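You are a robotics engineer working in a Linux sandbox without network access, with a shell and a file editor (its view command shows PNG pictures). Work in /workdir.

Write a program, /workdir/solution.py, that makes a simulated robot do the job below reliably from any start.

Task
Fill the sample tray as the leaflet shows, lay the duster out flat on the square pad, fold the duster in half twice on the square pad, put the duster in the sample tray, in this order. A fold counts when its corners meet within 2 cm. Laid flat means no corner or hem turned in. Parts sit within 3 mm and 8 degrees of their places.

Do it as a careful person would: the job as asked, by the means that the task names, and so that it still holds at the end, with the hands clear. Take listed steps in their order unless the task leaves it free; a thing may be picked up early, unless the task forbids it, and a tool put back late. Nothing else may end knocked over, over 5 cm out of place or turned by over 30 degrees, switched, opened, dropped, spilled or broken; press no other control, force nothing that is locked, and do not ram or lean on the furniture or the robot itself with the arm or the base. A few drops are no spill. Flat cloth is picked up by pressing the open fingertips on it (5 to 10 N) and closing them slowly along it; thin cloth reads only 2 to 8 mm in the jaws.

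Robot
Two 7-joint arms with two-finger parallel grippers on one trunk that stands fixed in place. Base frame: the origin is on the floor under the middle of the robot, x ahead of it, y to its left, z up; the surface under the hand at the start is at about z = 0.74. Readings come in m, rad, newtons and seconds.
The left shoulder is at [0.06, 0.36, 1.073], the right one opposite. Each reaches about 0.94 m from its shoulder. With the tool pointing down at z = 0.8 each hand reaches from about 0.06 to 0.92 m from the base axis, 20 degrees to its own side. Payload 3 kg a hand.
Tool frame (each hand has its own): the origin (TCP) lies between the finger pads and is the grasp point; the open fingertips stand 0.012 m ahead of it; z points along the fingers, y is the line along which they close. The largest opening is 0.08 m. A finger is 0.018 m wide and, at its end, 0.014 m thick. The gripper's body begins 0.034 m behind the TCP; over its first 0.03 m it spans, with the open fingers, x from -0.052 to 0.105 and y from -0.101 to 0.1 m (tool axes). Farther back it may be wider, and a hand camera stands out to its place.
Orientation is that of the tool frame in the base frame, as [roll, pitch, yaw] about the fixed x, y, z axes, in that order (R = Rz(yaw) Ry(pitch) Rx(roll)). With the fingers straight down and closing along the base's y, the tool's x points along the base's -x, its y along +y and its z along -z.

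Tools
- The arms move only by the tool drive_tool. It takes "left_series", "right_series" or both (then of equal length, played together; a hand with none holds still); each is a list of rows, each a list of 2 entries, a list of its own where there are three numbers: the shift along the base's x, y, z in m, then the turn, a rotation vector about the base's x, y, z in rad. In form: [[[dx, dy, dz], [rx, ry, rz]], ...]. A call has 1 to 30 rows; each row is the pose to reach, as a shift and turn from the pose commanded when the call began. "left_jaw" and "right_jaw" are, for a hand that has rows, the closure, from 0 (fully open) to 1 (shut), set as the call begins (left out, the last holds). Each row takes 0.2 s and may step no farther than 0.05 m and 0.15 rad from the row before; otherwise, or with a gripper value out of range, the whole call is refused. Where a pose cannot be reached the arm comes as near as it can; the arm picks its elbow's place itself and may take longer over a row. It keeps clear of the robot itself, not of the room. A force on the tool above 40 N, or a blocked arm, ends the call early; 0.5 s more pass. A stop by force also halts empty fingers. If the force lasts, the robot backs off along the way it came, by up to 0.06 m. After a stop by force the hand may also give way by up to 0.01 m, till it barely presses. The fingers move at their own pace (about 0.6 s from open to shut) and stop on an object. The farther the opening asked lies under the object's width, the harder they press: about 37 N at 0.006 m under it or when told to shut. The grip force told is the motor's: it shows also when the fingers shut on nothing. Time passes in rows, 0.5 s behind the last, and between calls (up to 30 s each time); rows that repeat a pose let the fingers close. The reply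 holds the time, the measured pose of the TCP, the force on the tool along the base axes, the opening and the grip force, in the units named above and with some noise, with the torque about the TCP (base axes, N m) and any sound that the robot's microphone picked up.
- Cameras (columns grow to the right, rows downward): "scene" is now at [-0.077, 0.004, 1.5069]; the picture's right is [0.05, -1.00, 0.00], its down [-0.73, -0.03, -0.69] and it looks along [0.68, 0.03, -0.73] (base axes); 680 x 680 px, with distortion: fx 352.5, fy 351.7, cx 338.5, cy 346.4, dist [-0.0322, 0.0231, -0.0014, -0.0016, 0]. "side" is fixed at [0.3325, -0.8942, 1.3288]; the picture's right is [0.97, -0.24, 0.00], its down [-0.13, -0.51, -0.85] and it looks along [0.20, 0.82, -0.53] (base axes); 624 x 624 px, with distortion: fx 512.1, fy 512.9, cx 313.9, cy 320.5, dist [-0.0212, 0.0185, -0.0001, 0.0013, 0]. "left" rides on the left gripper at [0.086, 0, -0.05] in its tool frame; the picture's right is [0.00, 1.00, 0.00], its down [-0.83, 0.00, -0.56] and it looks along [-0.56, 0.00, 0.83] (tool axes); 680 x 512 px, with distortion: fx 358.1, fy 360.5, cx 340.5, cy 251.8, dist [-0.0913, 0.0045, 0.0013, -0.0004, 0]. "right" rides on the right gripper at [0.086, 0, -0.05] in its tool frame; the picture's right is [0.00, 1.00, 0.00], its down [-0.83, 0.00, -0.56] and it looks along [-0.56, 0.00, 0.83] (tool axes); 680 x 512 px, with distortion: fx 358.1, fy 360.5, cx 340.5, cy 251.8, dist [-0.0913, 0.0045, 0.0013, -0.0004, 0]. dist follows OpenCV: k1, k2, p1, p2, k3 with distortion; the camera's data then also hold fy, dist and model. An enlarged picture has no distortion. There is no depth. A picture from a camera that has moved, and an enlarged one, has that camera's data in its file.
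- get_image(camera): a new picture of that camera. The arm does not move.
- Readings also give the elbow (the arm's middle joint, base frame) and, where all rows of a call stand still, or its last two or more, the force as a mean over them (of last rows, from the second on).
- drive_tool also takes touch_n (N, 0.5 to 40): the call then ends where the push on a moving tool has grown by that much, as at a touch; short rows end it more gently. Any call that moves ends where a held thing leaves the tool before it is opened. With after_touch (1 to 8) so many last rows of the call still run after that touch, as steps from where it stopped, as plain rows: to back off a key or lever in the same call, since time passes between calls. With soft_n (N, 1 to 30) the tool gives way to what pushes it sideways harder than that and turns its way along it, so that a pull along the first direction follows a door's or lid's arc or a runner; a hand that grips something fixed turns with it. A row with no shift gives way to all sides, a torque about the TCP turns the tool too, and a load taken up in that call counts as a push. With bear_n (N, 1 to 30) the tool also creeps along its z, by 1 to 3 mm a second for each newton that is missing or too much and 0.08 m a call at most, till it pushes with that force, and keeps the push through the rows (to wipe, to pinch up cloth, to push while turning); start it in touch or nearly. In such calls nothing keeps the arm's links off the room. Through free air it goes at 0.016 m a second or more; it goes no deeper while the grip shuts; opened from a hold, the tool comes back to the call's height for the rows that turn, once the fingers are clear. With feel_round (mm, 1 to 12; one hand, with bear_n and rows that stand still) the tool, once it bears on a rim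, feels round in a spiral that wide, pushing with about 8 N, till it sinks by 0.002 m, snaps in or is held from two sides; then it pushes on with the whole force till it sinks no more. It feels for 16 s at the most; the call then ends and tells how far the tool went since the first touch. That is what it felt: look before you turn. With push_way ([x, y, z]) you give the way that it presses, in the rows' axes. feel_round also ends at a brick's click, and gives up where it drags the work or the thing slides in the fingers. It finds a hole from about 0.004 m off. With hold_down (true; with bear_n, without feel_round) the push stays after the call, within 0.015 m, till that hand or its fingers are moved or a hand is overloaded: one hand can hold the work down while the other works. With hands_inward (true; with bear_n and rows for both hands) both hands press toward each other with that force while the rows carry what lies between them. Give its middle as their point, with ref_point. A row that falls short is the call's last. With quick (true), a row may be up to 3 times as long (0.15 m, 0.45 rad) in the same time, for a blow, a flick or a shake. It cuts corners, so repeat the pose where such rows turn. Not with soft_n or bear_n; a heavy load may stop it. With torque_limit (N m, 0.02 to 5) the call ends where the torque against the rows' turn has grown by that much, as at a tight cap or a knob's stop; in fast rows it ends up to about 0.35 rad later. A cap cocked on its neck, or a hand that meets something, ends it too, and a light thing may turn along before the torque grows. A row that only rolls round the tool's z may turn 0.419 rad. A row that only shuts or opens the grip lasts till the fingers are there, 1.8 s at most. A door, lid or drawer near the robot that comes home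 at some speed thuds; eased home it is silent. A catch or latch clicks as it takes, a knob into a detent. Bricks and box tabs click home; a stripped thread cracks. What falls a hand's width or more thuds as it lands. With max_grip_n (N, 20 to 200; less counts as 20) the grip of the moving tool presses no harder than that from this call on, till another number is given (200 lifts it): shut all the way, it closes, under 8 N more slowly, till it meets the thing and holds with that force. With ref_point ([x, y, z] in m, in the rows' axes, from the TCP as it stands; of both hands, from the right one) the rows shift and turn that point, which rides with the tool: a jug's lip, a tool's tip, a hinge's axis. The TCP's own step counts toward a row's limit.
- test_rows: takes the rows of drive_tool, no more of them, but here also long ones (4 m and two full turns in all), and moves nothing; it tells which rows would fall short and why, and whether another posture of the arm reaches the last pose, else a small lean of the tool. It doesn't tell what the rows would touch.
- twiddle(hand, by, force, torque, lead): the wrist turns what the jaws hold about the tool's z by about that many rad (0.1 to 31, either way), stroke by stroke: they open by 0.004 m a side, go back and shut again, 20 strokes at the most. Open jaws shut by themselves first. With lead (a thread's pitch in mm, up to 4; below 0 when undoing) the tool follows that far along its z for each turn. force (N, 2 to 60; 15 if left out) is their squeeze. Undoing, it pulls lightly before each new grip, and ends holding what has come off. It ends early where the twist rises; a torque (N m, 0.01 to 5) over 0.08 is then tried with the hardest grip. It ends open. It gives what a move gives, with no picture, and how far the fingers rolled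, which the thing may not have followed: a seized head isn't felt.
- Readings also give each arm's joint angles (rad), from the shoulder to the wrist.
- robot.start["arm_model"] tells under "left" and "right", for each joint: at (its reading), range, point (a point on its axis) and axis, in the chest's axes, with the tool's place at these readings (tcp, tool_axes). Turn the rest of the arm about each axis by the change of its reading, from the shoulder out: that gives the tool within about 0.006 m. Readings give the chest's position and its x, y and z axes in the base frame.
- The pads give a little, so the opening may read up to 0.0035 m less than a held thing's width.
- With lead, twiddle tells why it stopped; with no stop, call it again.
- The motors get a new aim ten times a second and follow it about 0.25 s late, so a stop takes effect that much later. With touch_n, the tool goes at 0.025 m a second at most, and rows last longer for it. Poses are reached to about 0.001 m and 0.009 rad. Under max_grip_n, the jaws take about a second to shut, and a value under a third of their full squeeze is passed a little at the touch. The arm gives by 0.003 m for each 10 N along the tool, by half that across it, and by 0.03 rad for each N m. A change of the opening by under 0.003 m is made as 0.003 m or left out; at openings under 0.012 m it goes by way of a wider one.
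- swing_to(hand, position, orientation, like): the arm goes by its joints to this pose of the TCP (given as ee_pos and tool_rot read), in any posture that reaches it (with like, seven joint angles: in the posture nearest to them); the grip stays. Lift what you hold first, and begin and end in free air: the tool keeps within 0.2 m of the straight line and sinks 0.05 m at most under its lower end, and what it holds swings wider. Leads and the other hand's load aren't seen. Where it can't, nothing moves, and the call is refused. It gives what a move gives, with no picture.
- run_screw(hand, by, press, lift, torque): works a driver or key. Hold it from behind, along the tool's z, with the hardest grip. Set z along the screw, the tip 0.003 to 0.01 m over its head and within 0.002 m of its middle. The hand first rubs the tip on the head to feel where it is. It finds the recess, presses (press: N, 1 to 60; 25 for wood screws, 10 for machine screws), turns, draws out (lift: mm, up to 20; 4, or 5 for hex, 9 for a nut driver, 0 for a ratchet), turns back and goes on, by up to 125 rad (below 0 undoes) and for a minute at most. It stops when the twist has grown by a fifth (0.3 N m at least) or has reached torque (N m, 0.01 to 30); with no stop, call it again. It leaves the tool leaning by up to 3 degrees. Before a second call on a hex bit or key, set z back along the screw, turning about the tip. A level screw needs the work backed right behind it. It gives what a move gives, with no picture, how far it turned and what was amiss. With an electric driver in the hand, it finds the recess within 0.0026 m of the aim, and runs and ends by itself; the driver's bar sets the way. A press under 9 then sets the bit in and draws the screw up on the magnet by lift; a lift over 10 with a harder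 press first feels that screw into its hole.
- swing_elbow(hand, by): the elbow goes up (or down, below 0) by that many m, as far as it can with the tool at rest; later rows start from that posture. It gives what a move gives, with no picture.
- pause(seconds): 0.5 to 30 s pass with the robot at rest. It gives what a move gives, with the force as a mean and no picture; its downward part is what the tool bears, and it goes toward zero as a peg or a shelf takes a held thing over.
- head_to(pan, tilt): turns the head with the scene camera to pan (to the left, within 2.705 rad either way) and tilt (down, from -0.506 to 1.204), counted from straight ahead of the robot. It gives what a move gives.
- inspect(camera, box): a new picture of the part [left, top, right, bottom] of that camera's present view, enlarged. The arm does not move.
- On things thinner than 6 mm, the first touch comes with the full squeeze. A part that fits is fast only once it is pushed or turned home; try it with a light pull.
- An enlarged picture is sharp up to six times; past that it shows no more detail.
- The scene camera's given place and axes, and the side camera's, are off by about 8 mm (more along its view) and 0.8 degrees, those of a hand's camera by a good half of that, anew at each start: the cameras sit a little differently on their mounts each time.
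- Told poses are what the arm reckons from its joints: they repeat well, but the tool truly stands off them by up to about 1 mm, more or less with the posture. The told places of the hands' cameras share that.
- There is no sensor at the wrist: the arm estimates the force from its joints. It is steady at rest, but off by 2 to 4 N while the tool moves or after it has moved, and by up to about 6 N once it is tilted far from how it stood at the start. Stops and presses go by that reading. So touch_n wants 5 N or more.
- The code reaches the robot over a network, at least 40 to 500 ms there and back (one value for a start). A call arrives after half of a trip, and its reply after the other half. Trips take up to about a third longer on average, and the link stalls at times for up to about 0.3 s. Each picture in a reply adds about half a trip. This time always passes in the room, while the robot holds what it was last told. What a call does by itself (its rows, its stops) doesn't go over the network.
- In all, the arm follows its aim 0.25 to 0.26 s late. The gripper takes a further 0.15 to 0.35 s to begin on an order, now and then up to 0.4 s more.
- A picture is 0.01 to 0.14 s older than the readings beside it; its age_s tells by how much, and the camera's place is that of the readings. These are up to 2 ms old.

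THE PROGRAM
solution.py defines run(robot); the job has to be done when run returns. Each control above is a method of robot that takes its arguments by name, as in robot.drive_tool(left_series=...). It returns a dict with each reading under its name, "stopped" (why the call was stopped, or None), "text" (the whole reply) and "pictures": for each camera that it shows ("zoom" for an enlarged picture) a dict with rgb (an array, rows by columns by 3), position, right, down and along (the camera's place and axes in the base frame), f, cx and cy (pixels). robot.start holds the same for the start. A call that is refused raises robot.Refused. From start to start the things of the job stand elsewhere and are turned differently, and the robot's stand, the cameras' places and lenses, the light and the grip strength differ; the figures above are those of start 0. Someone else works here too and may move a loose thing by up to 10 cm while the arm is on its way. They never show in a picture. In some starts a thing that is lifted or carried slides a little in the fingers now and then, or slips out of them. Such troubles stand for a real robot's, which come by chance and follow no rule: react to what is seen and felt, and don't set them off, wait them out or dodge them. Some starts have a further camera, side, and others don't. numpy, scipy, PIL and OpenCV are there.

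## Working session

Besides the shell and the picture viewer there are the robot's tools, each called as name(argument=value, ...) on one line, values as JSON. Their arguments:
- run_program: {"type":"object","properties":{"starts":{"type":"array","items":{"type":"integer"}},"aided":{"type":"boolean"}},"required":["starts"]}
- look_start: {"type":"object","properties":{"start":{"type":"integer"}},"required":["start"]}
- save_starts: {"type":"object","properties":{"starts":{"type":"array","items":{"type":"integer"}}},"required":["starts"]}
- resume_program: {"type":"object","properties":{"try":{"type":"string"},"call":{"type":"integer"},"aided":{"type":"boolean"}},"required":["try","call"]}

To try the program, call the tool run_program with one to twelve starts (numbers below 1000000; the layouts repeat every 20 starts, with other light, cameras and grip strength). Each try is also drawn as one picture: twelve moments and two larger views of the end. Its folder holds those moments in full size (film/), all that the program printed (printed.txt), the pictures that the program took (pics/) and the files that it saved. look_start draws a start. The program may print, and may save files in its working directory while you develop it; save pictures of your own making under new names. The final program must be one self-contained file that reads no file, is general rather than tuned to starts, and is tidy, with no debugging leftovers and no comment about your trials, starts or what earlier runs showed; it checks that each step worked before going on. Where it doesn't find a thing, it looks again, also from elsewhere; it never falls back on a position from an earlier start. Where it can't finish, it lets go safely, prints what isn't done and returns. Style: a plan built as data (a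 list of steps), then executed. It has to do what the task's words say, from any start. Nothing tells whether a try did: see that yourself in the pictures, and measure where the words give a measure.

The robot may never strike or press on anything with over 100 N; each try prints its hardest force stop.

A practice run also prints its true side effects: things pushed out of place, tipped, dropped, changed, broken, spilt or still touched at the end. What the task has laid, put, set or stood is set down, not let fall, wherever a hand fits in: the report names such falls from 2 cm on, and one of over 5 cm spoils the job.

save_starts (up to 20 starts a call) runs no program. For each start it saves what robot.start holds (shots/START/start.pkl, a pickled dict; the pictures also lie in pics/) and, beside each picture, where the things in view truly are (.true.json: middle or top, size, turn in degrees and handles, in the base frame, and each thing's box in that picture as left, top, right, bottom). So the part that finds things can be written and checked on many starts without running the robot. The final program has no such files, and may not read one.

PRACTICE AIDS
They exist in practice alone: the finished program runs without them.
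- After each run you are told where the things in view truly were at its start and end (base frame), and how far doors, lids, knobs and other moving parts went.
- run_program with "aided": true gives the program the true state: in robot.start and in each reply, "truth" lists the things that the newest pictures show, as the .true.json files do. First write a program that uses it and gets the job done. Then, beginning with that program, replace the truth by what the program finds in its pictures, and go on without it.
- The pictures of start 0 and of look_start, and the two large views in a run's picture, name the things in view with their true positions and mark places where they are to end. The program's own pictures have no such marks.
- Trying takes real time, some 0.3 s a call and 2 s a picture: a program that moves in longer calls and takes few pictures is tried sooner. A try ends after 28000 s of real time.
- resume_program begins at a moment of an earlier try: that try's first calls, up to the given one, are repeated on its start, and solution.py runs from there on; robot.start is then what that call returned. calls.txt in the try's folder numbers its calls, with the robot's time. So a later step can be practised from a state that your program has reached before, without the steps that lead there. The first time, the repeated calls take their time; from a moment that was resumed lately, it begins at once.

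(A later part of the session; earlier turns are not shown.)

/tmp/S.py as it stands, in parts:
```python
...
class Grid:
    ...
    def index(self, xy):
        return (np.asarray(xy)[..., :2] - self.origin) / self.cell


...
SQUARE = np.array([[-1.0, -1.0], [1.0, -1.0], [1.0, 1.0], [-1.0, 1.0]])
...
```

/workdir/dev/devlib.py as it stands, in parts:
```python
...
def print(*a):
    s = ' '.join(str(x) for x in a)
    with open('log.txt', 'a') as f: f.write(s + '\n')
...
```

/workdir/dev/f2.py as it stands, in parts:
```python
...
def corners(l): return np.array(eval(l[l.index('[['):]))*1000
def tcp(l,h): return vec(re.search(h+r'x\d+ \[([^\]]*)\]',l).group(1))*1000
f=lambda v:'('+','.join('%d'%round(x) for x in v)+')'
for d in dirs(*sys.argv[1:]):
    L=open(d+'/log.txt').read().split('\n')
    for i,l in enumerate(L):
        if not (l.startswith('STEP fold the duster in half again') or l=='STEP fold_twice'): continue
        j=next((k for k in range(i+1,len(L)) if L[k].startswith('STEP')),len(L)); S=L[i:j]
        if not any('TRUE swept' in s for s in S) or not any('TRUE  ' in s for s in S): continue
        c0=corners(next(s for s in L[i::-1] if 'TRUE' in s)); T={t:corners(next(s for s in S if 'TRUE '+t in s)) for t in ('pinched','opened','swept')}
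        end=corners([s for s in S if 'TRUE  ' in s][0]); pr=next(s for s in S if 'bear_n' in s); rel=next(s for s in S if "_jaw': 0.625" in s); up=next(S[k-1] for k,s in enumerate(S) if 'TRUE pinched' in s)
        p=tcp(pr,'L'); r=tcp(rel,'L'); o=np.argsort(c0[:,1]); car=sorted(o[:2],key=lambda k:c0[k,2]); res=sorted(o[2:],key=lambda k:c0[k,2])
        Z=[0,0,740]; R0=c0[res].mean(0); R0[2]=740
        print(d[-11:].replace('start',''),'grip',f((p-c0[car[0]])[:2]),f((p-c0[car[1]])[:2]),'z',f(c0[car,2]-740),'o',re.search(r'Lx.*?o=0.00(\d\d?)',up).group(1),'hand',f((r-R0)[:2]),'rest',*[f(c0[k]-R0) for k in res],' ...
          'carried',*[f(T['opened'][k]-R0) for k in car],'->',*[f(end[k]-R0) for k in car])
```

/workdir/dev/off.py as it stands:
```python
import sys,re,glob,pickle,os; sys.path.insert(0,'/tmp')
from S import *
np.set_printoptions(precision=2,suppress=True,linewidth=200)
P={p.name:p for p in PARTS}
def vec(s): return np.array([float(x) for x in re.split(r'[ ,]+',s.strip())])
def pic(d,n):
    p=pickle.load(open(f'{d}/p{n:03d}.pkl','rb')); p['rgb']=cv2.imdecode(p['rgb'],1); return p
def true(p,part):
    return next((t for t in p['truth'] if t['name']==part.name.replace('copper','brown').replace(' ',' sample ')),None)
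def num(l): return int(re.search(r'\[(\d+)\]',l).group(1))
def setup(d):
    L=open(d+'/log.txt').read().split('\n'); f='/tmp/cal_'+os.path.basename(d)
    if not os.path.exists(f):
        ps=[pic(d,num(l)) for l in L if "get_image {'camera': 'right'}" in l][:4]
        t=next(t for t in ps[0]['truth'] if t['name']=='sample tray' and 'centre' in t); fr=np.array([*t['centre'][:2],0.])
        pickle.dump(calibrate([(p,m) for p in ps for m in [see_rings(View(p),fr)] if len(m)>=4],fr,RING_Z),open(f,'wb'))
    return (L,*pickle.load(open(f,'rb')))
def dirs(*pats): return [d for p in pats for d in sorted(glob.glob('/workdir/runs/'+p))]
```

```bash
cd /workdir; cat src/b_see.py src/c_things.py; cat dev/devlib.py
```

```text
# ---------------------------------------------------------------- seeing shapes

# The part of a circle that counts, as seen from the camera.
NEAR_HALF, WHOLE, FAR_HALF = -1, 0, 1


def lab(rgb):
    """Lightness and the two colour axes, on one scale."""
    return cv2.cvtColor(np.clip(rgb, 0, 255).astype(np.float32) / 255, cv2.COLOR_RGB2Lab)


def has_hue(view, points, degrees):
    """Which of a grid of points show a strong colour of this hue."""
    colour = lab(cv2.GaussianBlur(view.sample(points), (0, 0), 0.8))
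    chroma = (colour[..., 1] + 1j * colour[..., 2]) * np.exp(-1j * np.radians(degrees))
    return (chroma.real - 2 * np.abs(chroma.imag) > 15) & view.shows(points)


def largest_patch(mask):
    labels, _ = ndimage.label(mask)
    return labels == 1 + np.argmax(np.bincount(labels.ravel(), minlength=2)[1:])


def colour_patch(view, grid, z, degrees):
    """The largest patch of a hue on a grid, holes filled."""
    mask = ndimage.binary_closing(has_hue(view, grid.points(z), degrees))
    return ndimage.binary_fill_holes(largest_patch(ndimage.binary_opening(mask, iterations=2)))


def edge_field(image, blur=1.0, full=2.0):
    """Edges as complex numbers: the angle is twice the gradient's, the size rises to 1 with contrast."""
    smooth = cv2.GaussianBlur(lab(image), (0, 0), blur)
    slope = cv2.Sobel(smooth, cv2.CV_32F, 0, 1) / 8 + 1j * cv2.Sobel(smooth, cv2.CV_32F, 1, 0) / 8
    field = (slope ** 2).sum(-1)
    return field / (np.abs(field) + full ** 2)


def circle_votes(field, radius, facing=(0, 0)):
    """For each cell, how well a circle round it (or its half that faces a way) lies on edges: 1 at best."""
    reach = int(radius + 3)
    offset = np.arange(-reach, reach + 1)[:, None] + 1j * np.arange(-reach, reach + 1)
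    weight = np.exp(-0.5 * ((np.abs(offset) - radius) / 0.8) ** 2)
    if np.any(facing):
        weight *= np.cos(np.angle(offset) - bearing(facing)) > -0.15
    kernel = weight / weight.sum() * np.exp(2j * np.angle(offset))
    return sum(cv2.filter2D(np.float32(part(field)), -1, np.float32(part(kernel)), borderType=cv2.BORDER_CONSTANT)
               for part in (np.real, np.imag))


def peak(values):
    return np.array(np.unravel_index(np.argmax(values), values.shape))


def edge_points(view, points, normals, z, span):
    """The sharpest edge within span of each point, along its normal, and its contrast."""
    offsets = np.linspace(-span, span, 41)
    strips = lab(view.sample(at_height(points[:, None] + normals[:, None] * offsets[:, None], z)))
    slope = np.linalg.norm(ndimage.gaussian_filter1d(strips, 2.0, axis=1, order=1), axis=-1)
    rows, best = np.arange(len(points)), slope[:, 1:-1].argmax(1) + 1
    before, top, after = (slope[rows, best + i] for i in (-1, 0, 1))
    fine = np.clip(0.5 * (after - before) / np.maximum(2 * top - before - after, 1e-6), -1, 1)
    contrast = np.linalg.norm(strips[:, :4].mean(1) - strips[:, -4:].mean(1), axis=-1)
    return points + normals * (offsets[best] + fine * span / 20)[:, None], contrast


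def fine_peak(values):
    """The place of the highest value, to a fraction of a cell."""
    top = np.clip(peak(values), 1, np.array(values.shape) - 2)
    before, after = (np.array([values[tuple(top + way * step)] for step in np.eye(2, dtype=int)]) for way in (-1, 1))
    return top + np.clip(0.5 * (after - before) / np.maximum(2 * values[tuple(top)] - before - after, 1e-6), -0.5, 0.5)


def fit_circle(view, middle, z, radius, span=0.0012):
    """Middle and radius of the circle near the given one, and the share of its edge that fits."""
    normals = heading(np.linspace(0, 2 * np.pi, 90, endpoint=False)).T
    circle = np.array([*middle[:2], radius])
    for _ in range(2):
        edge, _ = edge_points(view, circle[:2] + normals * circle[2], normals, z, span)
        fit = optimize.least_squares(lambda c: np.linalg.norm(edge - c[:2], axis=1) - c[2], circle,
                                     loss="cauchy", f_scale=span / 6, x_scale=0.001)
        circle = fit.x
    return circle[:2], circle[2], float(np.mean(np.abs(fit.fun) < span / 4))


def find_circle(view, near, z, radius, reach, half=WHOLE, cell=0.0004):
    """The middle of the best circle of that radius within reach of a place, and its votes."""
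    grid = Grid(near, reach + radius + 4 * cell, cell)
    points = grid.points(z)
    field = edge_field(view.sample(points), full=1.2) * view.shows(points)
    votes = circle_votes(field, radius / cell, half * (near[:2] - view.position[:2]))
    votes[np.linalg.norm(points[..., :2] - near[:2], axis=-1) > reach] = 0
    return grid.place(fine_peak(votes)), float(votes.max())



# ---------------------------------------------------------------- the things of the job

Kind = namedtuple("Kind", "name radius rim height grip ring row pitch")
REFLECTOR = Kind("reflector", radius=0.0188, rim=0.0287, height=0.029, grip=0.026, ring=0.0202, row=-0.076, pitch=0.052)
LENS = Kind("lens", radius=0.0134, rim=0.018, height=0.021, grip=0.0228, ring=0.0171, row=-0.135, pitch=0.044)
KINDS = (REFLECTOR, LENS)
Part = namedtuple("Part", "name kind hole colour")

# The leaflet's steps after the bare tray, each row from the tray's right to its left.
LEAFLET_STEPS = (
    (REFLECTOR, ("copper", "white", "black", "gold", "silver")),
    (LENS, ("purple", "pink", "blue", "green", "yellow", "red")),
)
HUES = {"copper": 50, "gold": 77, "purple": 312, "pink": 355, "blue": 290, "green": 144, "yellow": 90, "red": 34}
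PARTS = tuple(Part(f"{colour} {kind.name}", kind, (kind.row, kind.pitch * (i - (len(row) - 1) / 2)), colour)
              for kind, row in LEAFLET_STEPS for i, colour in enumerate(row))

TRAY_HALF = np.array([0.168, 0.135])
BAY_MIDDLE, BAY_HALF = np.array([0.0665, 0.0]), np.array([0.0965, 0.130])
TRAY_FLOOR_Z, TRAY_PLATE_Z, TRAY_WALL_Z = TABLE_Z + 0.005, TABLE_Z + 0.012, TABLE_Z + 0.028
RING_Z = TRAY_PLATE_Z + 0.0007
PAD_HALF, PAD_Z = 0.168, TABLE_Z + 0.002
LEAFLET_DEPTH, LEAFLET_WIDTH, LEAFLET_HEIGHT = 0.193, 0.42, 0.265
SQUARE = np.array([[-1.0, -1.0], [1.0, -1.0], [1.0, 1.0], [-1.0, 1.0]])
WORK_MIDDLE, WORK_HALF = np.array([0.62, -0.05]), np.array([0.45, 0.75])

# A pixel, the place in a thing's frame that it shows, and which of that place's two coordinates are known.
Mark = namedtuple("Mark", "pixel place known")


def outline(corners, count, closed=True):
    """Points along the sides of an anticlockwise polygon, with their outward normals."""
    ends = np.roll(corners, -1, 0) if closed else corners[1:]
    along = np.linspace(0.04, 0.96, count)[:, None]
    points = np.concatenate([a + (b - a) * along for a, b in zip(corners, ends)])
    return points, np.concatenate([np.tile(-normal(unit(b - a)), (count, 1)) for a, b in zip(corners, ends)])


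def shifted_map(values, cells):
    shift = np.float32([[1, 0, -cells[1]], [0, 1, -cells[0]]])
    return cv2.warpAffine(values, shift, values.shape[::-1], flags=cv2.INTER_NEAREST)


def best_frame(grid, yaws, score):
    """The frame (x, y, yaw) with the highest score; score gives a map for each yaw."""
    top, cell, yaw = max(((values.max(), tuple(peak(values)), yaw) for yaw in yaws for values in [score(yaw)]))
    return np.array([*grid.place(cell), yaw]), float(top)


def spot_tray(view):
    """The tray's frame, by its row of coloured rings, or None."""
    grid = Grid(WORK_MIDDLE, WORK_HALF, 0.003)
    points = grid.points(RING_Z)
    colour = lab(view.sample(points)) * view.shows(points)[..., None]
    chroma = ndimage.gaussian_filter(colour[..., 1] + 1j * colour[..., 2], 3.0)
    coloured = [part for part in PARTS if part.colour in HUES]
    turned = [chroma * np.exp(-1j * np.radians(HUES[part.colour])) for part in coloured]
    likeness = [np.float32(np.clip(c.real - np.abs(c.imag), -8, 12)) for c in turned]

    def score(yaw):
        return sum(shifted_map(values, placed(part.hole, (0, 0, yaw)) / grid.cell)
                   for part, values in zip(coloured, likeness)) / len(coloured)

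    frame, top = best_frame(grid, np.radians(np.arange(-90, 91, 3)), score)
    return frame if top > 6 else None


def match_holes(view, near, half=WHOLE):
    """The tray's frame within about 0.12 m of a guess, by the pattern of its rings, or None."""
    grid = Grid(near, 0.26, 0.0015)
    points = grid.points(RING_Z)
    field = edge_field(view.sample(points)) * view.shows(points)
    facing = half * (placed((REFLECTOR.row, 0.0), near) - view.position[:2])
    votes = {kind: cv2.GaussianBlur(circle_votes(field, kind.ring / grid.cell, facing).clip(0, 0.5), (0, 0), 1.0)
             for kind in KINDS}

    def score(yaw):
        return sum(shifted_map(votes[part.kind], placed(part.hole, (0, 0, yaw)) / grid.cell)
                   for part in PARTS) / len(PARTS)

    frame, top = best_frame(grid, near[2] + np.radians(np.arange(-24, 24.1, 1.0)), score)
    return frame if top > 0.17 else None


def spot_pad(view, middle=WORK_MIDDLE, half=WORK_HALF, least=9):
    """The pad's frame, as a pale square on the darker table, or None."""
    grid = Grid(middle, half, 0.004)
    points = grid.points(PAD_Z)
    light = cv2.GaussianBlur(lab(view.sample(points))[..., 0], (0, 0), 1.0)
    light[~view.shows(points)] = np.nan
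    edge, normals = outline(SQUARE * PAD_HALF, 9)

    def score(yaw):
        inner, outer = (placed(edge + normals * side, (0, 0, yaw)) / grid.cell for side in (-0.009, 0.009))
        return sum(np.nan_to_num(np.clip(shifted_map(light, a) - shifted_map(light, b), -15, 15))
                   for a, b in zip(inner, outer)) / len(edge)

    frame, top = best_frame(grid, np.radians(np.arange(-45, 45, 3)), score)
    return frame if top > least else None


def spot_leaflet(view, middle=WORK_MIDDLE + [0.15, 0], half=WORK_HALF * 0.8, high=1.0):
    """The frame of the middle of the leaflet's lower edge, as a pale leaning board (its lower share high), or None."""
    light = cv2.GaussianBlur(lab(view.rgb)[..., 0], (0, 0), 0.8)
    length = np.hypot(LEAFLET_DEPTH, LEAFLET_HEIGHT)
    corners = np.array([[high, 0.5], [0, 0.5], [0, -0.5], [high, -0.5], [high, 0.5]]) * [length, LEAFLET_WIDTH]
    edge, normals = outline(corners if high == 1 else corners[:4], 10, closed=False)
    weight = np.where(edge[:, 0] < 0.08, 3.0, 1.0)

    def search(grid, yaws, side):
        def lightness(board, yaw):
            spots = at_height(placed(board * [LEAFLET_DEPTH / length, 1], (0, 0, yaw)),
                              TABLE_Z + 0.003 + board[:, 0] * LEAFLET_HEIGHT / length)
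            return view.sample(grid.points(0.0).reshape(-1, 1, 3) + spots, light)

        def score(yaw):
            step = lightness(edge - normals * side, yaw) - lightness(edge + normals * side, yaw)
            return (np.clip(step, -15, 15) @ weight / weight.sum()).reshape(grid.shape)

        return best_frame(grid, yaws, score)

    frame, _ = search(Grid(middle, half, 0.008), np.radians(np.arange(-32, 33, 4)), 0.009)
    frame, top = search(Grid(frame, 0.02, 0.002), frame[2] + np.radians(np.arange(-4, 4.1, 0.5)), 0.005)
    return frame if top > 7 else None


def see_rings(view, near):
    """The tray's rings that show, as marks."""
    tray, marks = match_holes(view, near), []
    for part in PARTS if tray is not None else ():
        middle = placed(part.hole, tray)
        if view.shows(at_height(middle, RING_Z), 15):
            middle, votes = find_circle(view, middle, RING_Z, part.kind.ring, 0.005)
            middle, radius, share = fit_circle(view, middle, RING_Z, part.kind.ring)
            if votes > 0.15 and share > 0.6 and abs(radius - part.kind.ring) < 0.0015:
                marks.append(Mark(view.project(at_height(middle, RING_Z)), part.hole, (1, 1)))
    return marks


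def see_pad_edges(view, near):
    """The ends of those of the pad's edges that show, as marks."""
    pad, marks = spot_pad(view, near, 0.33, least=6), []
    for i in range(4) if pad is not None else ():
        side = SQUARE[[i - 1, i]] * PAD_HALF
        points, normals = outline(placed(side, pad), 60, closed=False)
        for span in (0.014, 0.005):
            edge, contrast = edge_points(view, points, normals, PAD_Z, span)
            edge = edge[(contrast > 12) & view.shows(at_height(edge, PAD_Z), 15)]
            if len(edge) < 20:
                break
            middle, along = fit_line(edge, 0.001)
            points = middle + np.outer((edge - middle) @ along, along)
            normals = normals[:len(points)]
        else:
            marks += [Mark(view.project(at_height(end, PAD_Z)), side[0], side[0] == side[1]) for end in points[[0, -1]]]
    return marks


def fit_line(points, slack):
    """A point on the line that most of the points follow, and its direction."""
    half = len(points) // 2
    gaps = [np.abs((points - a) @ normal(unit(b - a))) for a, b in zip(points[:half], points[half:])]
    close = points[min(gaps, key=lambda gap: np.minimum(gap, slack).sum()) < slack]
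    return close.mean(0), np.linalg.svd(close - close.mean(0))[2][0]


def crossing(first, second):
    return first[0] + first[1] * np.linalg.lstsq(
        np.column_stack([first[1], -second[1]]), second[0] - first[0], rcond=None)[0][0]


def calibrate(sightings, frame, z):
    """A camera's mount error and a thing's frame, from pictures with their marks, or None."""
    sightings = [(picture, Mark(*map(np.array, zip(*marks)))) for picture, marks in sightings]

    def misfit(x):
        return np.concatenate([
            (within(x[6:], View(picture, x[:6]).on_plane(marks.pixel, z)) - marks.place)[marks.known > 0]
            for picture, marks in sightings] + [x[:6] * 0.02])

    fit = optimize.least_squares(misfit, np.r_[np.zeros(6), frame], loss="soft_l1", f_scale=0.0005, x_scale=0.001)
    return (fit.x[:6], fit.x[6:]) if np.percentile(np.abs(fit.fun), 80) < 0.0013 else None


# ======================= development only =======================
import os, pickle, time, traceback
_print = print
_log = []; _T0=time.time(); CAP=4200; SKIP=False
def print(*a):
    s = ' '.join(str(x) for x in a)
    with open('log.txt', 'a') as f: f.write(s + '\n')
np.set_printoptions(precision=4, suppress=True, linewidth=200)
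_KNOWN = ('clock','left_','right_','chest','head pan','left joints','right joints','taken')
class Spy:
    def __init__(s, robot):
        s._r = robot; s.start = robot.start; s.Refused = robot.Refused; s.n = 0; s.truth = robot.start.get('truth'); s.last=dict(robot.start); s.npic=0
    def __getattr__(s, name):
        f = getattr(s._r, name)
        def g(**k):
            if time.time()-_T0>CAP: raise SystemError('real time cap')
            try: r = f(**k)
            except s.Refused as e:
                print('   REFUSED', name, e); raise
            s.n += 1
            s.last.update({a:b for a,b in r.items() if a!='pictures'})
            if r.get('truth'): s.truth = r['truth']
            extra = [l.split('; the commanded')[0] for l in r['text'].split('\n') if not l.startswith(_KNOWN) and 'times; it has' not in l and 'stops so far' not in l]
            hs = [h for h in HANDS if h + '_series' in k]
            opts = {a: (round(b,3) if isinstance(b,float) else b) for a, b in k.items() if 'series' not in a}
            line = f"   [{s.n}] t={s.last['clock']} {name} {opts}"
            if name != 'test_rows':
                for h in hs: line += f" {h[0].upper()}x{len(k[h+'_series'])} {r[h+'_ee_pos']} F{r[h+'_wrist_force']} o={r[h+'_opening']}/{r[h+'_finger_force']}"
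            for c, p in r.get('pictures', {}).items():
                pickle.dump(dict(p, rgb=cv2.imencode('.png', p['rgb'])[1], cam=k.get('camera'), truth=s.truth), open(f'p{s.n:03d}.pkl', 'wb'))
            print(line, *extra)
            if hs or name.startswith('swing'): open('joints.txt','a').write(f"{s.n} "+' | '.join(f"{r[h+'_joint angles']} e{r[h+'_elbow']} p{r[h+'_ee_pos']} r{r[h+'_tool_rot']}" for h in HANDS)+'\n')
            return r
        return g
    def thing(s, name, key=None):
        for t in s.truth or []:
            if t['name'] == name and (key is None or key in t): return t
    def cloth(s, tag=''):
        t = s.thing('duster')
        if t:
            c = np.array(t['own_corners'])
            print('  TRUE', tag, 'open', t['lies_open'], 'top', t['top_z'], 'z', [int(round((q[2]-0.74)*1000)) for q in c], 'd', [int(round(1000*distance(c[i], c[j]))) for i, j in ((0,1),(1,2),(2,3),(3,0),(0,2),(1,3))], f'h{1000*max(distance(a[:2],b[:2]) for a in c for b in c):.0f}', t['own_corners'])
        return t
    def seen(s, shape):
        if shape: print(f'  SHAPE [{s.n}] t={s.last["clock"]:.0f} {shape.spread:.3f}', 'size', (shape.half*2000).round().astype(int), 'sides', (shape.sides*1000).round().astype(int), 'clean', [round(t.clean, 1) for t in shape.tips], f'n{shape.notch*1000:.0f}', shape.frame.round(3))
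        s.cloth()
def dev(fn):
    def run(robot):
        t0 = time.time()
        try: fn(Spy(robot))
        except Exception:
            print(traceback.format_exc()); _print('EXC', traceback.format_exc()[-300:])
        print('real', time.time() - t0)
    return run

def variant(options):
    for i in range(99):
        try: os.mkdir(f'/tmp/var/{i}'); break
        except FileExistsError: pass
    print('NOTE variant', i, options[i % len(options)], os.getcwd(), time.strftime('%T')); return options[i % len(options)]
```

```bash
cd /workdir/dev; cat ../src/*.py > /tmp/S.py; cat ex.py; ls ../ | head -50; ls ../runs 2>/dev/null | tail -5; python3 ex.py '071*' 2>&1 | tail -70
```

```text
from off import *
def C(l): c=np.array(eval(l[l.index('[['):]))*1000; c[:,2]-=740; return c
f=lambda v:'(%s)'%','.join('%3d'%round(x) for x in v)
R=[]
for d in dirs(*sys.argv[1:]):
    L=open(d+'/log.txt').read().split('\n'); step=''; T={}
    for i,l in enumerate(L):
        if l.startswith('STEP'): step=l; ex=[]
        if 'again' in step or 'in half' not in step: continue
        if 'NOTE extra' in l: ex.append(int(l.split()[2]))
        if 'NOTE past' in l: past=vec(l[l.index('[')+1:l.index(']')])
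        if l.startswith('  TRUE'):
            k=l.split()[1]; c=C(l)
            if k=='before': order=[int(np.argmax((c-c.mean(0))[:,:2]@w)) for w in SQUARE]
            T[k]=c[order]
            if k=='held': hl=L[i-1]; n=num(hl)
            if k=='swept' and len(ex)==2:
                c=T[k]; b=T['before']; J=next(x for x in open(d+'/joints.txt') if x.startswith('%d '%n)).split('|')
                for j,(h,t,bo) in enumerate((('R',0,1),('L',3,2))):
                    rot=vec(re.search(r'r\[([^\]]*)\]',J[1-j])[1]); w=-Rotation.from_euler('xyz',rot).apply(UP)
                    e=c[t,:2]-c[bo,:2]; R.append((h,ex[j],past[j],e[0],e[1],c[bo,0]-b[bo,0],w[0],w[1],b[bo,0],d[-12:]))
for h in 'RL':
    for r in sorted(r for r in R if r[0]==h): print(r[0],'ex%3d p%3d e(%3d,%3d) mv%3d lean %.2f %.2f x%d'%r[1:9],'flap %d'%(r[2]+r[3]+r[5]),r[9])
dev
pics
runs
shots
solution.py
src
start0
view
071_start155
071_start160
071_start165
071_start169
071_start173
R ex -5 p 21 e(  4,  8) mv -1 lean 0.08 -0.07 x716 flap 24 071_start134
R ex -4 p 21 e(  5,  4) mv -1 lean 0.09 -0.08 x714 flap 25 071_start134
R ex -1 p 21 e(  2,  3) mv  1 lean -0.01 -0.17 x711 flap 24 071_start173
R ex -1 p 21 e(  3,  4) mv  5 lean 0.19 0.00 x650 flap 29 071_start149
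R ex -1 p 21 e(  3,  7) mv  1 lean 0.02 -0.15 x706 flap 25 071_start153
R ex -1 p 21 e(  6,  3) mv -1 lean -0.02 -0.16 x715 flap 26 071_start160
R ex  0 p 21 e(  1,  7) mv  1 lean 0.20 -0.00 x601 flap 23 071_start125
R ex  0 p 21 e(  4, -1) mv  3 lean 0.20 0.00 x593 flap 28 071_start155
R ex  0 p 21 e( 21,  9) mv -2 lean 0.03 -0.10 x764 flap 40 071_start127
R ex  1 p 22 e( -2,  4) mv  0 lean 0.20 -0.01 x651 flap 20 071_start169
R ex  3 p 25 e( -4,  5) mv -2 lean 0.20 -0.01 x603 flap 19 071_start130
R ex  3 p 25 e( 18, 13) mv  2 lean 0.03 -0.09 x765 flap 45 071_start127
R ex  4 p 25 e(  6,  8) mv  1 lean 0.20 -0.01 x649 flap 32 071_start149
R ex  4 p 26 e( -6,  4) mv -1 lean 0.20 -0.00 x604 flap 19 071_start165
R ex  4 p 26 e( -1,  6) mv  2 lean -0.00 -0.17 x711 flap 27 071_start140
R ex  4 p 26 e(  0,  5) mv  0 lean 0.20 -0.00 x648 flap 26 071_start169
R ex  5 p 27 e( -6,  1) mv -1 lean 0.20 -0.00 x602 flap 20 071_start165
R ex  7 p 30 e( -3,  2) mv  4 lean -0.02 -0.17 x719 flap 31 071_start173
R ex 10 p 34 e( 24, 13) mv -2 lean 0.06 -0.08 x767 flap 56 071_start127
R ex 12 p 34 e(  8,  6) mv -8 lean 0.05 -0.13 x707 flap 34 071_start140
R ex 12 p 34 e( 18, 10) mv  2 lean 0.05 -0.08 x766 flap 54 071_start127
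R ex 15 p 34 e( 23, 15) mv -3 lean 0.01 -0.15 x716 flap 54 071_start153
R ex 17 p 34 e( 14, 15) mv -4 lean 0.06 -0.08 x764 flap 44 071_start127
L ex -5 p 18 e(  3,  6) mv -2 lean 0.21 0.00 x759 flap 19 071_start127
L ex -4 p 18 e( -3,  3) mv  1 lean 0.19 0.00 x650 flap 16 071_start169
L ex -4 p 18 e( -1,  0) mv  1 lean 0.20 -0.01 x597 flap 18 071_start130
L ex -4 p 18 e( -1,  0) mv 12 lean 0.20 -0.00 x733 flap 29 071_start173
L ex -3 p 18 e(  3,  2) mv -1 lean 0.20 -0.00 x602 flap 20 071_start165
L ex -2 p 18 e(  2,  3) mv  0 lean 0.20 -0.00 x601 flap 20 071_start165
L ex -1 p 18 e( -2,-10) mv 16 lean 0.20 0.00 x702 flap 32 071_start140
L ex -1 p 18 e( -1,  3) mv  2 lean 0.20 0.01 x710 flap 19 071_start134
L ex -1 p 18 e(  2,  4) mv -1 lean 0.20 0.00 x759 flap 19 071_start127
L ex  0 p 18 e( -5,  7) mv  2 lean 0.20 -0.01 x649 flap 15 071_start169
L ex  0 p 18 e(  0,  8) mv 11 lean 0.20 -0.00 x635 flap 29 071_start149
L ex  1 p 19 e( -1,  2) mv  4 lean 0.20 0.00 x714 flap 22 071_start173
L ex  2 p 21 e(  5,  1) mv  2 lean 0.19 0.00 x592 flap 28 071_start155
L ex  3 p 22 e( -3,  2) mv  5 lean 0.20 -0.01 x657 flap 24 071_start149
L ex  3 p 22 e( -1,  4) mv  2 lean 0.20 0.00 x710 flap 23 071_start160
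L ex  4 p 23 e(-11,  4) mv  9 lean 0.20 0.00 x714 flap 21 071_start153
L ex  5 p 25 e( -6,  6) mv  0 lean 0.20 0.00 x711 flap 19 071_start134
L ex  7 p 27 e(  7,  2) mv  0 lean 0.20 0.01 x745 flap 34 071_start127
L ex  9 p 29 e(  2,-17) mv  0 lean 0.20 -0.01 x602 flap 31 071_start125
L ex  9 p 29 e(  6,  2) mv -1 lean 0.20 0.01 x760 flap 34 071_start127
L ex  9 p 30 e(  7,  1) mv  1 lean 0.20 0.01 x753 flap 38 071_start127
L ex 19 p 34 e(-22,  4) mv 39 lean 0.19 0.00 x718 flap 51 071_start140
L ex 36 p 34 e( 11,  4) mv  0 lean 0.20 0.00 x715 flap 45 071_start153
```

```bash
cd /workdir/dev; cat hist.py; cat uf.py; cat can2.py
```

```text
# compact history of the cloth stage
from off import *
def C(l): c=np.array(eval(l[l.index('[['):]))*1000; c[:,2]-=740; return c
for d in dirs(*sys.argv[1:]):
    s=d[-11:]+':'; on=False; L=open(d+'/log.txt').read().split('\n'); n=0; step=''
    for i,l in enumerate(L):
        if l.startswith('   ['): n=num(l)
        if l.startswith('STEP'):
            step=l; on='lay the' in l
            k='\n   LAY' if on else 'F2' if 'again' in l else 'F1' if 'in half' in l else 'STOW' if 'put the' in l else None
            if k: s+=' %s@%d'%(k,n)
        if l.startswith('Could not'): s+=' <%s>'%l.split(': ')[1][:26]
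        if 'NOTE gap' in l:
            t=''
            if L[i+1].startswith('  TRUE'):
                c=C(L[i+1]); dd=sorted(distance(c[a,:2],c[b,:2]) for a in range(4) for b in range(a))
                if ',' in l: c=c[np.argsort(c[:,1])]; t='%d,%d'%(distance(c[0,:2],c[1,:2]),distance(c[2,:2],c[3,:2]))
                else: t='%d'%dd[-1]
            s+=' gap'+l[l.index('['):l.index(']')+1].replace(' ','')+'/'+t
        if 'NOTE skim' in l: s+=' sk('+' '.join('%s%.0f:%.1f'%(h[0],a*1000,b*1000) for h,(a,b) in eval(l[l.index('{'):]).items())+')'
        if on:
            if l.startswith('  DO'): s+=' '+dict(trail='T',lay='L').get(l.split()[1],''.join(w[0] for w in l.split()[1].split('_')))
            if l.startswith('  SHAPE'): s+='.%02d'%min(99,100*float(l.split()[3]))
            if l.startswith('Laying'): s+='!'+l.split(': ')[1].split()[1][:4]
    print(s,'END',n)
from off import *
def C(l): c=np.array(eval(l[l.index('[['):]))*1000; c[:,2]-=740; return c
f=lambda v:'(%s)'%','.join('%3d'%round(x) for x in v)
for d in dirs(*sys.argv[1:]):
    L=open(d+'/log.txt').read().split('\n'); step=''
    for i,l in enumerate(L):
        if l.startswith('STEP'): step=l
        if l.startswith('  TRUE before') and 'again' not in step: c=C(l); order=[int(np.argmax((c-c.mean(0))[:,:2]@w)) for w in SQUARE]
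        if 'NOTE gap' in l and 'first' in step: g=C(L[i+1])[order]
        if 'NOTE skim' in l:
            c=C(L[i+1])[order]; print(d[-3:],l[11:].replace("'",''),'R e',f(g[0,:2]-g[1,:2]),'z',f(g[:2,2]),'->',f(c[:2,2]),'L e',f(g[3,:2]-g[2,:2]),'z',f(g[[3,2],2]),'->',f(c[[3,2],2]))
        if l.startswith('  TRUE back'):
            c=C(l)[order]; print('        back: FR',f(c[1]-g[1]),'FL',f(c[2]-g[2]),'NR',f(c[0]-g[0]),'NL',f(c[3]-g[3]),re.findall(r'o=([\d.]+)',L[i-1]))
from off import *
def C(l): c=np.array(eval(l[l.index('[['):]))*1000; c[:,2]-=740; return c
f=lambda v:'(%s)'%','.join('%3d'%round(x) for x in v)
for d in dirs(*sys.argv[1:]):
    L=open(d+'/log.txt').read().split('\n'); step=''; T={}
    for i,l in enumerate(L):
        if l.startswith('STEP'): step=l
        if l.startswith('  TRUE'):
            k=l.split()[1]; c=C(l)
            if k=='before' and 'again' not in step: order=[int(np.argmax((c-c.mean(0))[:,:2]@w)) for w in SQUARE]
            if k!='open': T[k]=c[order]
        if 'NOTE past' in l: past=l[l.index('['):]
        if 'NOTE gap' in l and L[i+1].startswith('  TRUE'):
            c=C(L[i+1])[order]; b=T['before']
            if 'first' in step: print(d[-3:],'F1 R',f(c[0,:2]-c[1,:2]),'L',f(c[3,:2]-c[2,:2]),'z',f(c[:,2]),'was',f(b[:,2]),'mv',f(c[1,:2]-b[1,:2]),f(c[2,:2]-b[2,:2]),past,'farR',f(b[1,:2]),l[10:])
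            else: print(d[-3:],'   F2' if 'second' in step else '   BAY',*[f(c[i,:2]-c[2,:2]) for i in (3,0,1)],'z',f(c[[2,3,0,1],2]),past,l[10:])
```

```bash
cd /workdir/dev; for d in ../runs/071* ../runs/068*; do echo -n "$(basename $d) "; grep '^   \[' $d/log.txt | tail -1 | cut -c1-24 | tr '\n' ' '; grep real $d/log.txt; done; cat > ex2.py <<'E'
from off import *
def C(l): c=np.array(eval(l[l.index('[['):]))*1000; c[:,2]-=740; return c
R=[]
for d in dirs(*sys.argv[1:]):
    L=open(d+'/log.txt').read().split('\n'); step=''; T={}; order=None
    for i,l in enumerate(L):
        if l.startswith('STEP'): step=l; ex=None
        if l.startswith('  TRUE before') and 'again' not in step: c=C(l); order=[int(np.argmax((c-c.mean(0))[:,:2]@w)) for w in SQUARE]
        if 'again' not in step or order is None: continue
        if 'NOTE extra' in l: ex=int(l.split()[2])
        if 'NOTE past' in l: past=vec(l[l.index('[')+1:l.index(']')])[0]
        if l.startswith('  TRUE before'): b=C(l)[order]
        if l.startswith('  TRUE swept') and ex is not None:
            c=C(l)[order]; e=c[:2,:2].mean(0)-c[2:,:2].mean(0); mv=c[2:,1].mean()-b[2:,1].mean(); R.append((ex,past,e[0],e[1],mv,past+e[1]+mv,d[-12:]))
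for r in sorted(R): print('ex%3d p%3d e(%3d,%3d) mv%3d flap%3d %s'%r)
E
python3 ex2.py '068*' '069*' '070*' '071*'
```

```text
071_start125    [386] t=799.1 drive_t     if time.time()-_T0>CAP: raise SystemError('real time cap')
SystemError: real time cap
real 2305.45094871521
071_start127    [473] t=917.3 drive_t     if time.time()-_T0>CAP: raise SystemError('real time cap')
SystemError: real time cap
real 2301.9693512916565
071_start130    [381] t=845.9 drive_t     if time.time()-_T0>CAP: raise SystemError('real time cap')
SystemError: real time cap
real 2301.946345090866
071_start134    [374] t=779.0 drive_t real 1926.2621057033539
071_start140    [379] t=880.3 drive_t     if time.time()-_T0>CAP: raise SystemError('real time cap')
SystemError: real time cap
real 2320.825648546219
071_start149    [397] t=761.3 drive_t real 2098.843134880066
071_start153    [420] t=859.0 drive_t     if time.time()-_T0>CAP: raise SystemError('real time cap')
SystemError: real time cap
real 2303.758630990982
071_start155    [366] t=746.4 drive_t     if time.time()-_T0>CAP: raise SystemError('real time cap')
SystemError: real time cap
real 2305.748837709427
071_start160    [375] t=749.7 drive_t     if time.time()-_T0>CAP: raise SystemError('real time cap')
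SystemError: real time cap
real 2305.626200199127
071_start165    [257] t=515.3 drive_t real 1390.12437748909
071_start169    [242] t=449.4 drive_t real 1175.7220101356506
071_start173    [482] t=930.9 drive_t real 2251.698643684387
068_start120    [668] t=1304.3 drive_ real 2786.693370580673
068_start121    [775] t=1268.5 drive_ real 2953.5733947753906
068_start122    [731] t=1225.5 drive_ real 2787.6010653972626
068_start123    [1181] t=2181.8 drive     if time.time()-_T0>CAP: raise SystemError('real time cap')
SystemError: real time cap
real 5403.059199094772
068_start125    [374] t=617.2 drive_t real 1559.116310596466
068_start126    [1026] t=1968.1 swing     if time.time()-_T0>CAP: raise SystemError('real time cap')
SystemError: real time cap
real 5400.581613540649
068_start127    [359] t=612.9 swing_t real 1429.9523477554321
068_start129    [420] t=654.4 swing_t real 1442.8560609817505
068_start130    [376] t=694.6 swing_t real 1637.4899752140045
068_start131    [1319] t=2364.8 drive     if time.time()-_T0>CAP: raise SystemError('real time cap')
SystemError: real time cap
real 5408.915216207504
068_start134    [372] t=698.5 drive_t real 1596.8096189498901
068_start136    [377] t=642.7 drive_t real 1301.5855777263641
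ex-14 p 34 e( -9,  2) mv  0 flap 36 069_start140
ex-13 p 34 e( -8, -1) mv -2 flap 30 069_start151
ex-11 p 34 e( -3,  9) mv -2 flap 41 069_start146
ex-11 p 34 e(  2, -4) mv  0 flap 29 069_start149
ex-10 p 34 e( -7,  2) mv  1 flap 37 069_start149
ex -9 p 34 e(  2,  1) mv -4 flap 31 069_start158
ex -9 p 34 e(  4,  3) mv -3 flap 33 071_start169
ex -8 p 34 e(-10, -1) mv -2 flap 30 071_start173
ex -8 p 34 e( -6,  5) mv -3 flap 36 069_start142
ex -4 p 34 e(-16, 17) mv -5 flap 46 069_start144
ex -4 p 34 e( -1,  6) mv  0 flap 40 069_start143
ex -3 p 34 e( -9,  7) mv -4 flap 37 069_start155
ex -3 p 34 e( -1, -4) mv  0 flap 29 071_start149
ex -3 p 34 e(  0, 12) mv -3 flap 43 069_start153
ex -3 p 34 e(  6,  0) mv -3 flap 31 071_start134
ex -1 p 34 e(  4,  5) mv -2 flap 37 071_start165
ex  0 p 34 e( -5,  3) mv -1 flap 36 069_start157
```

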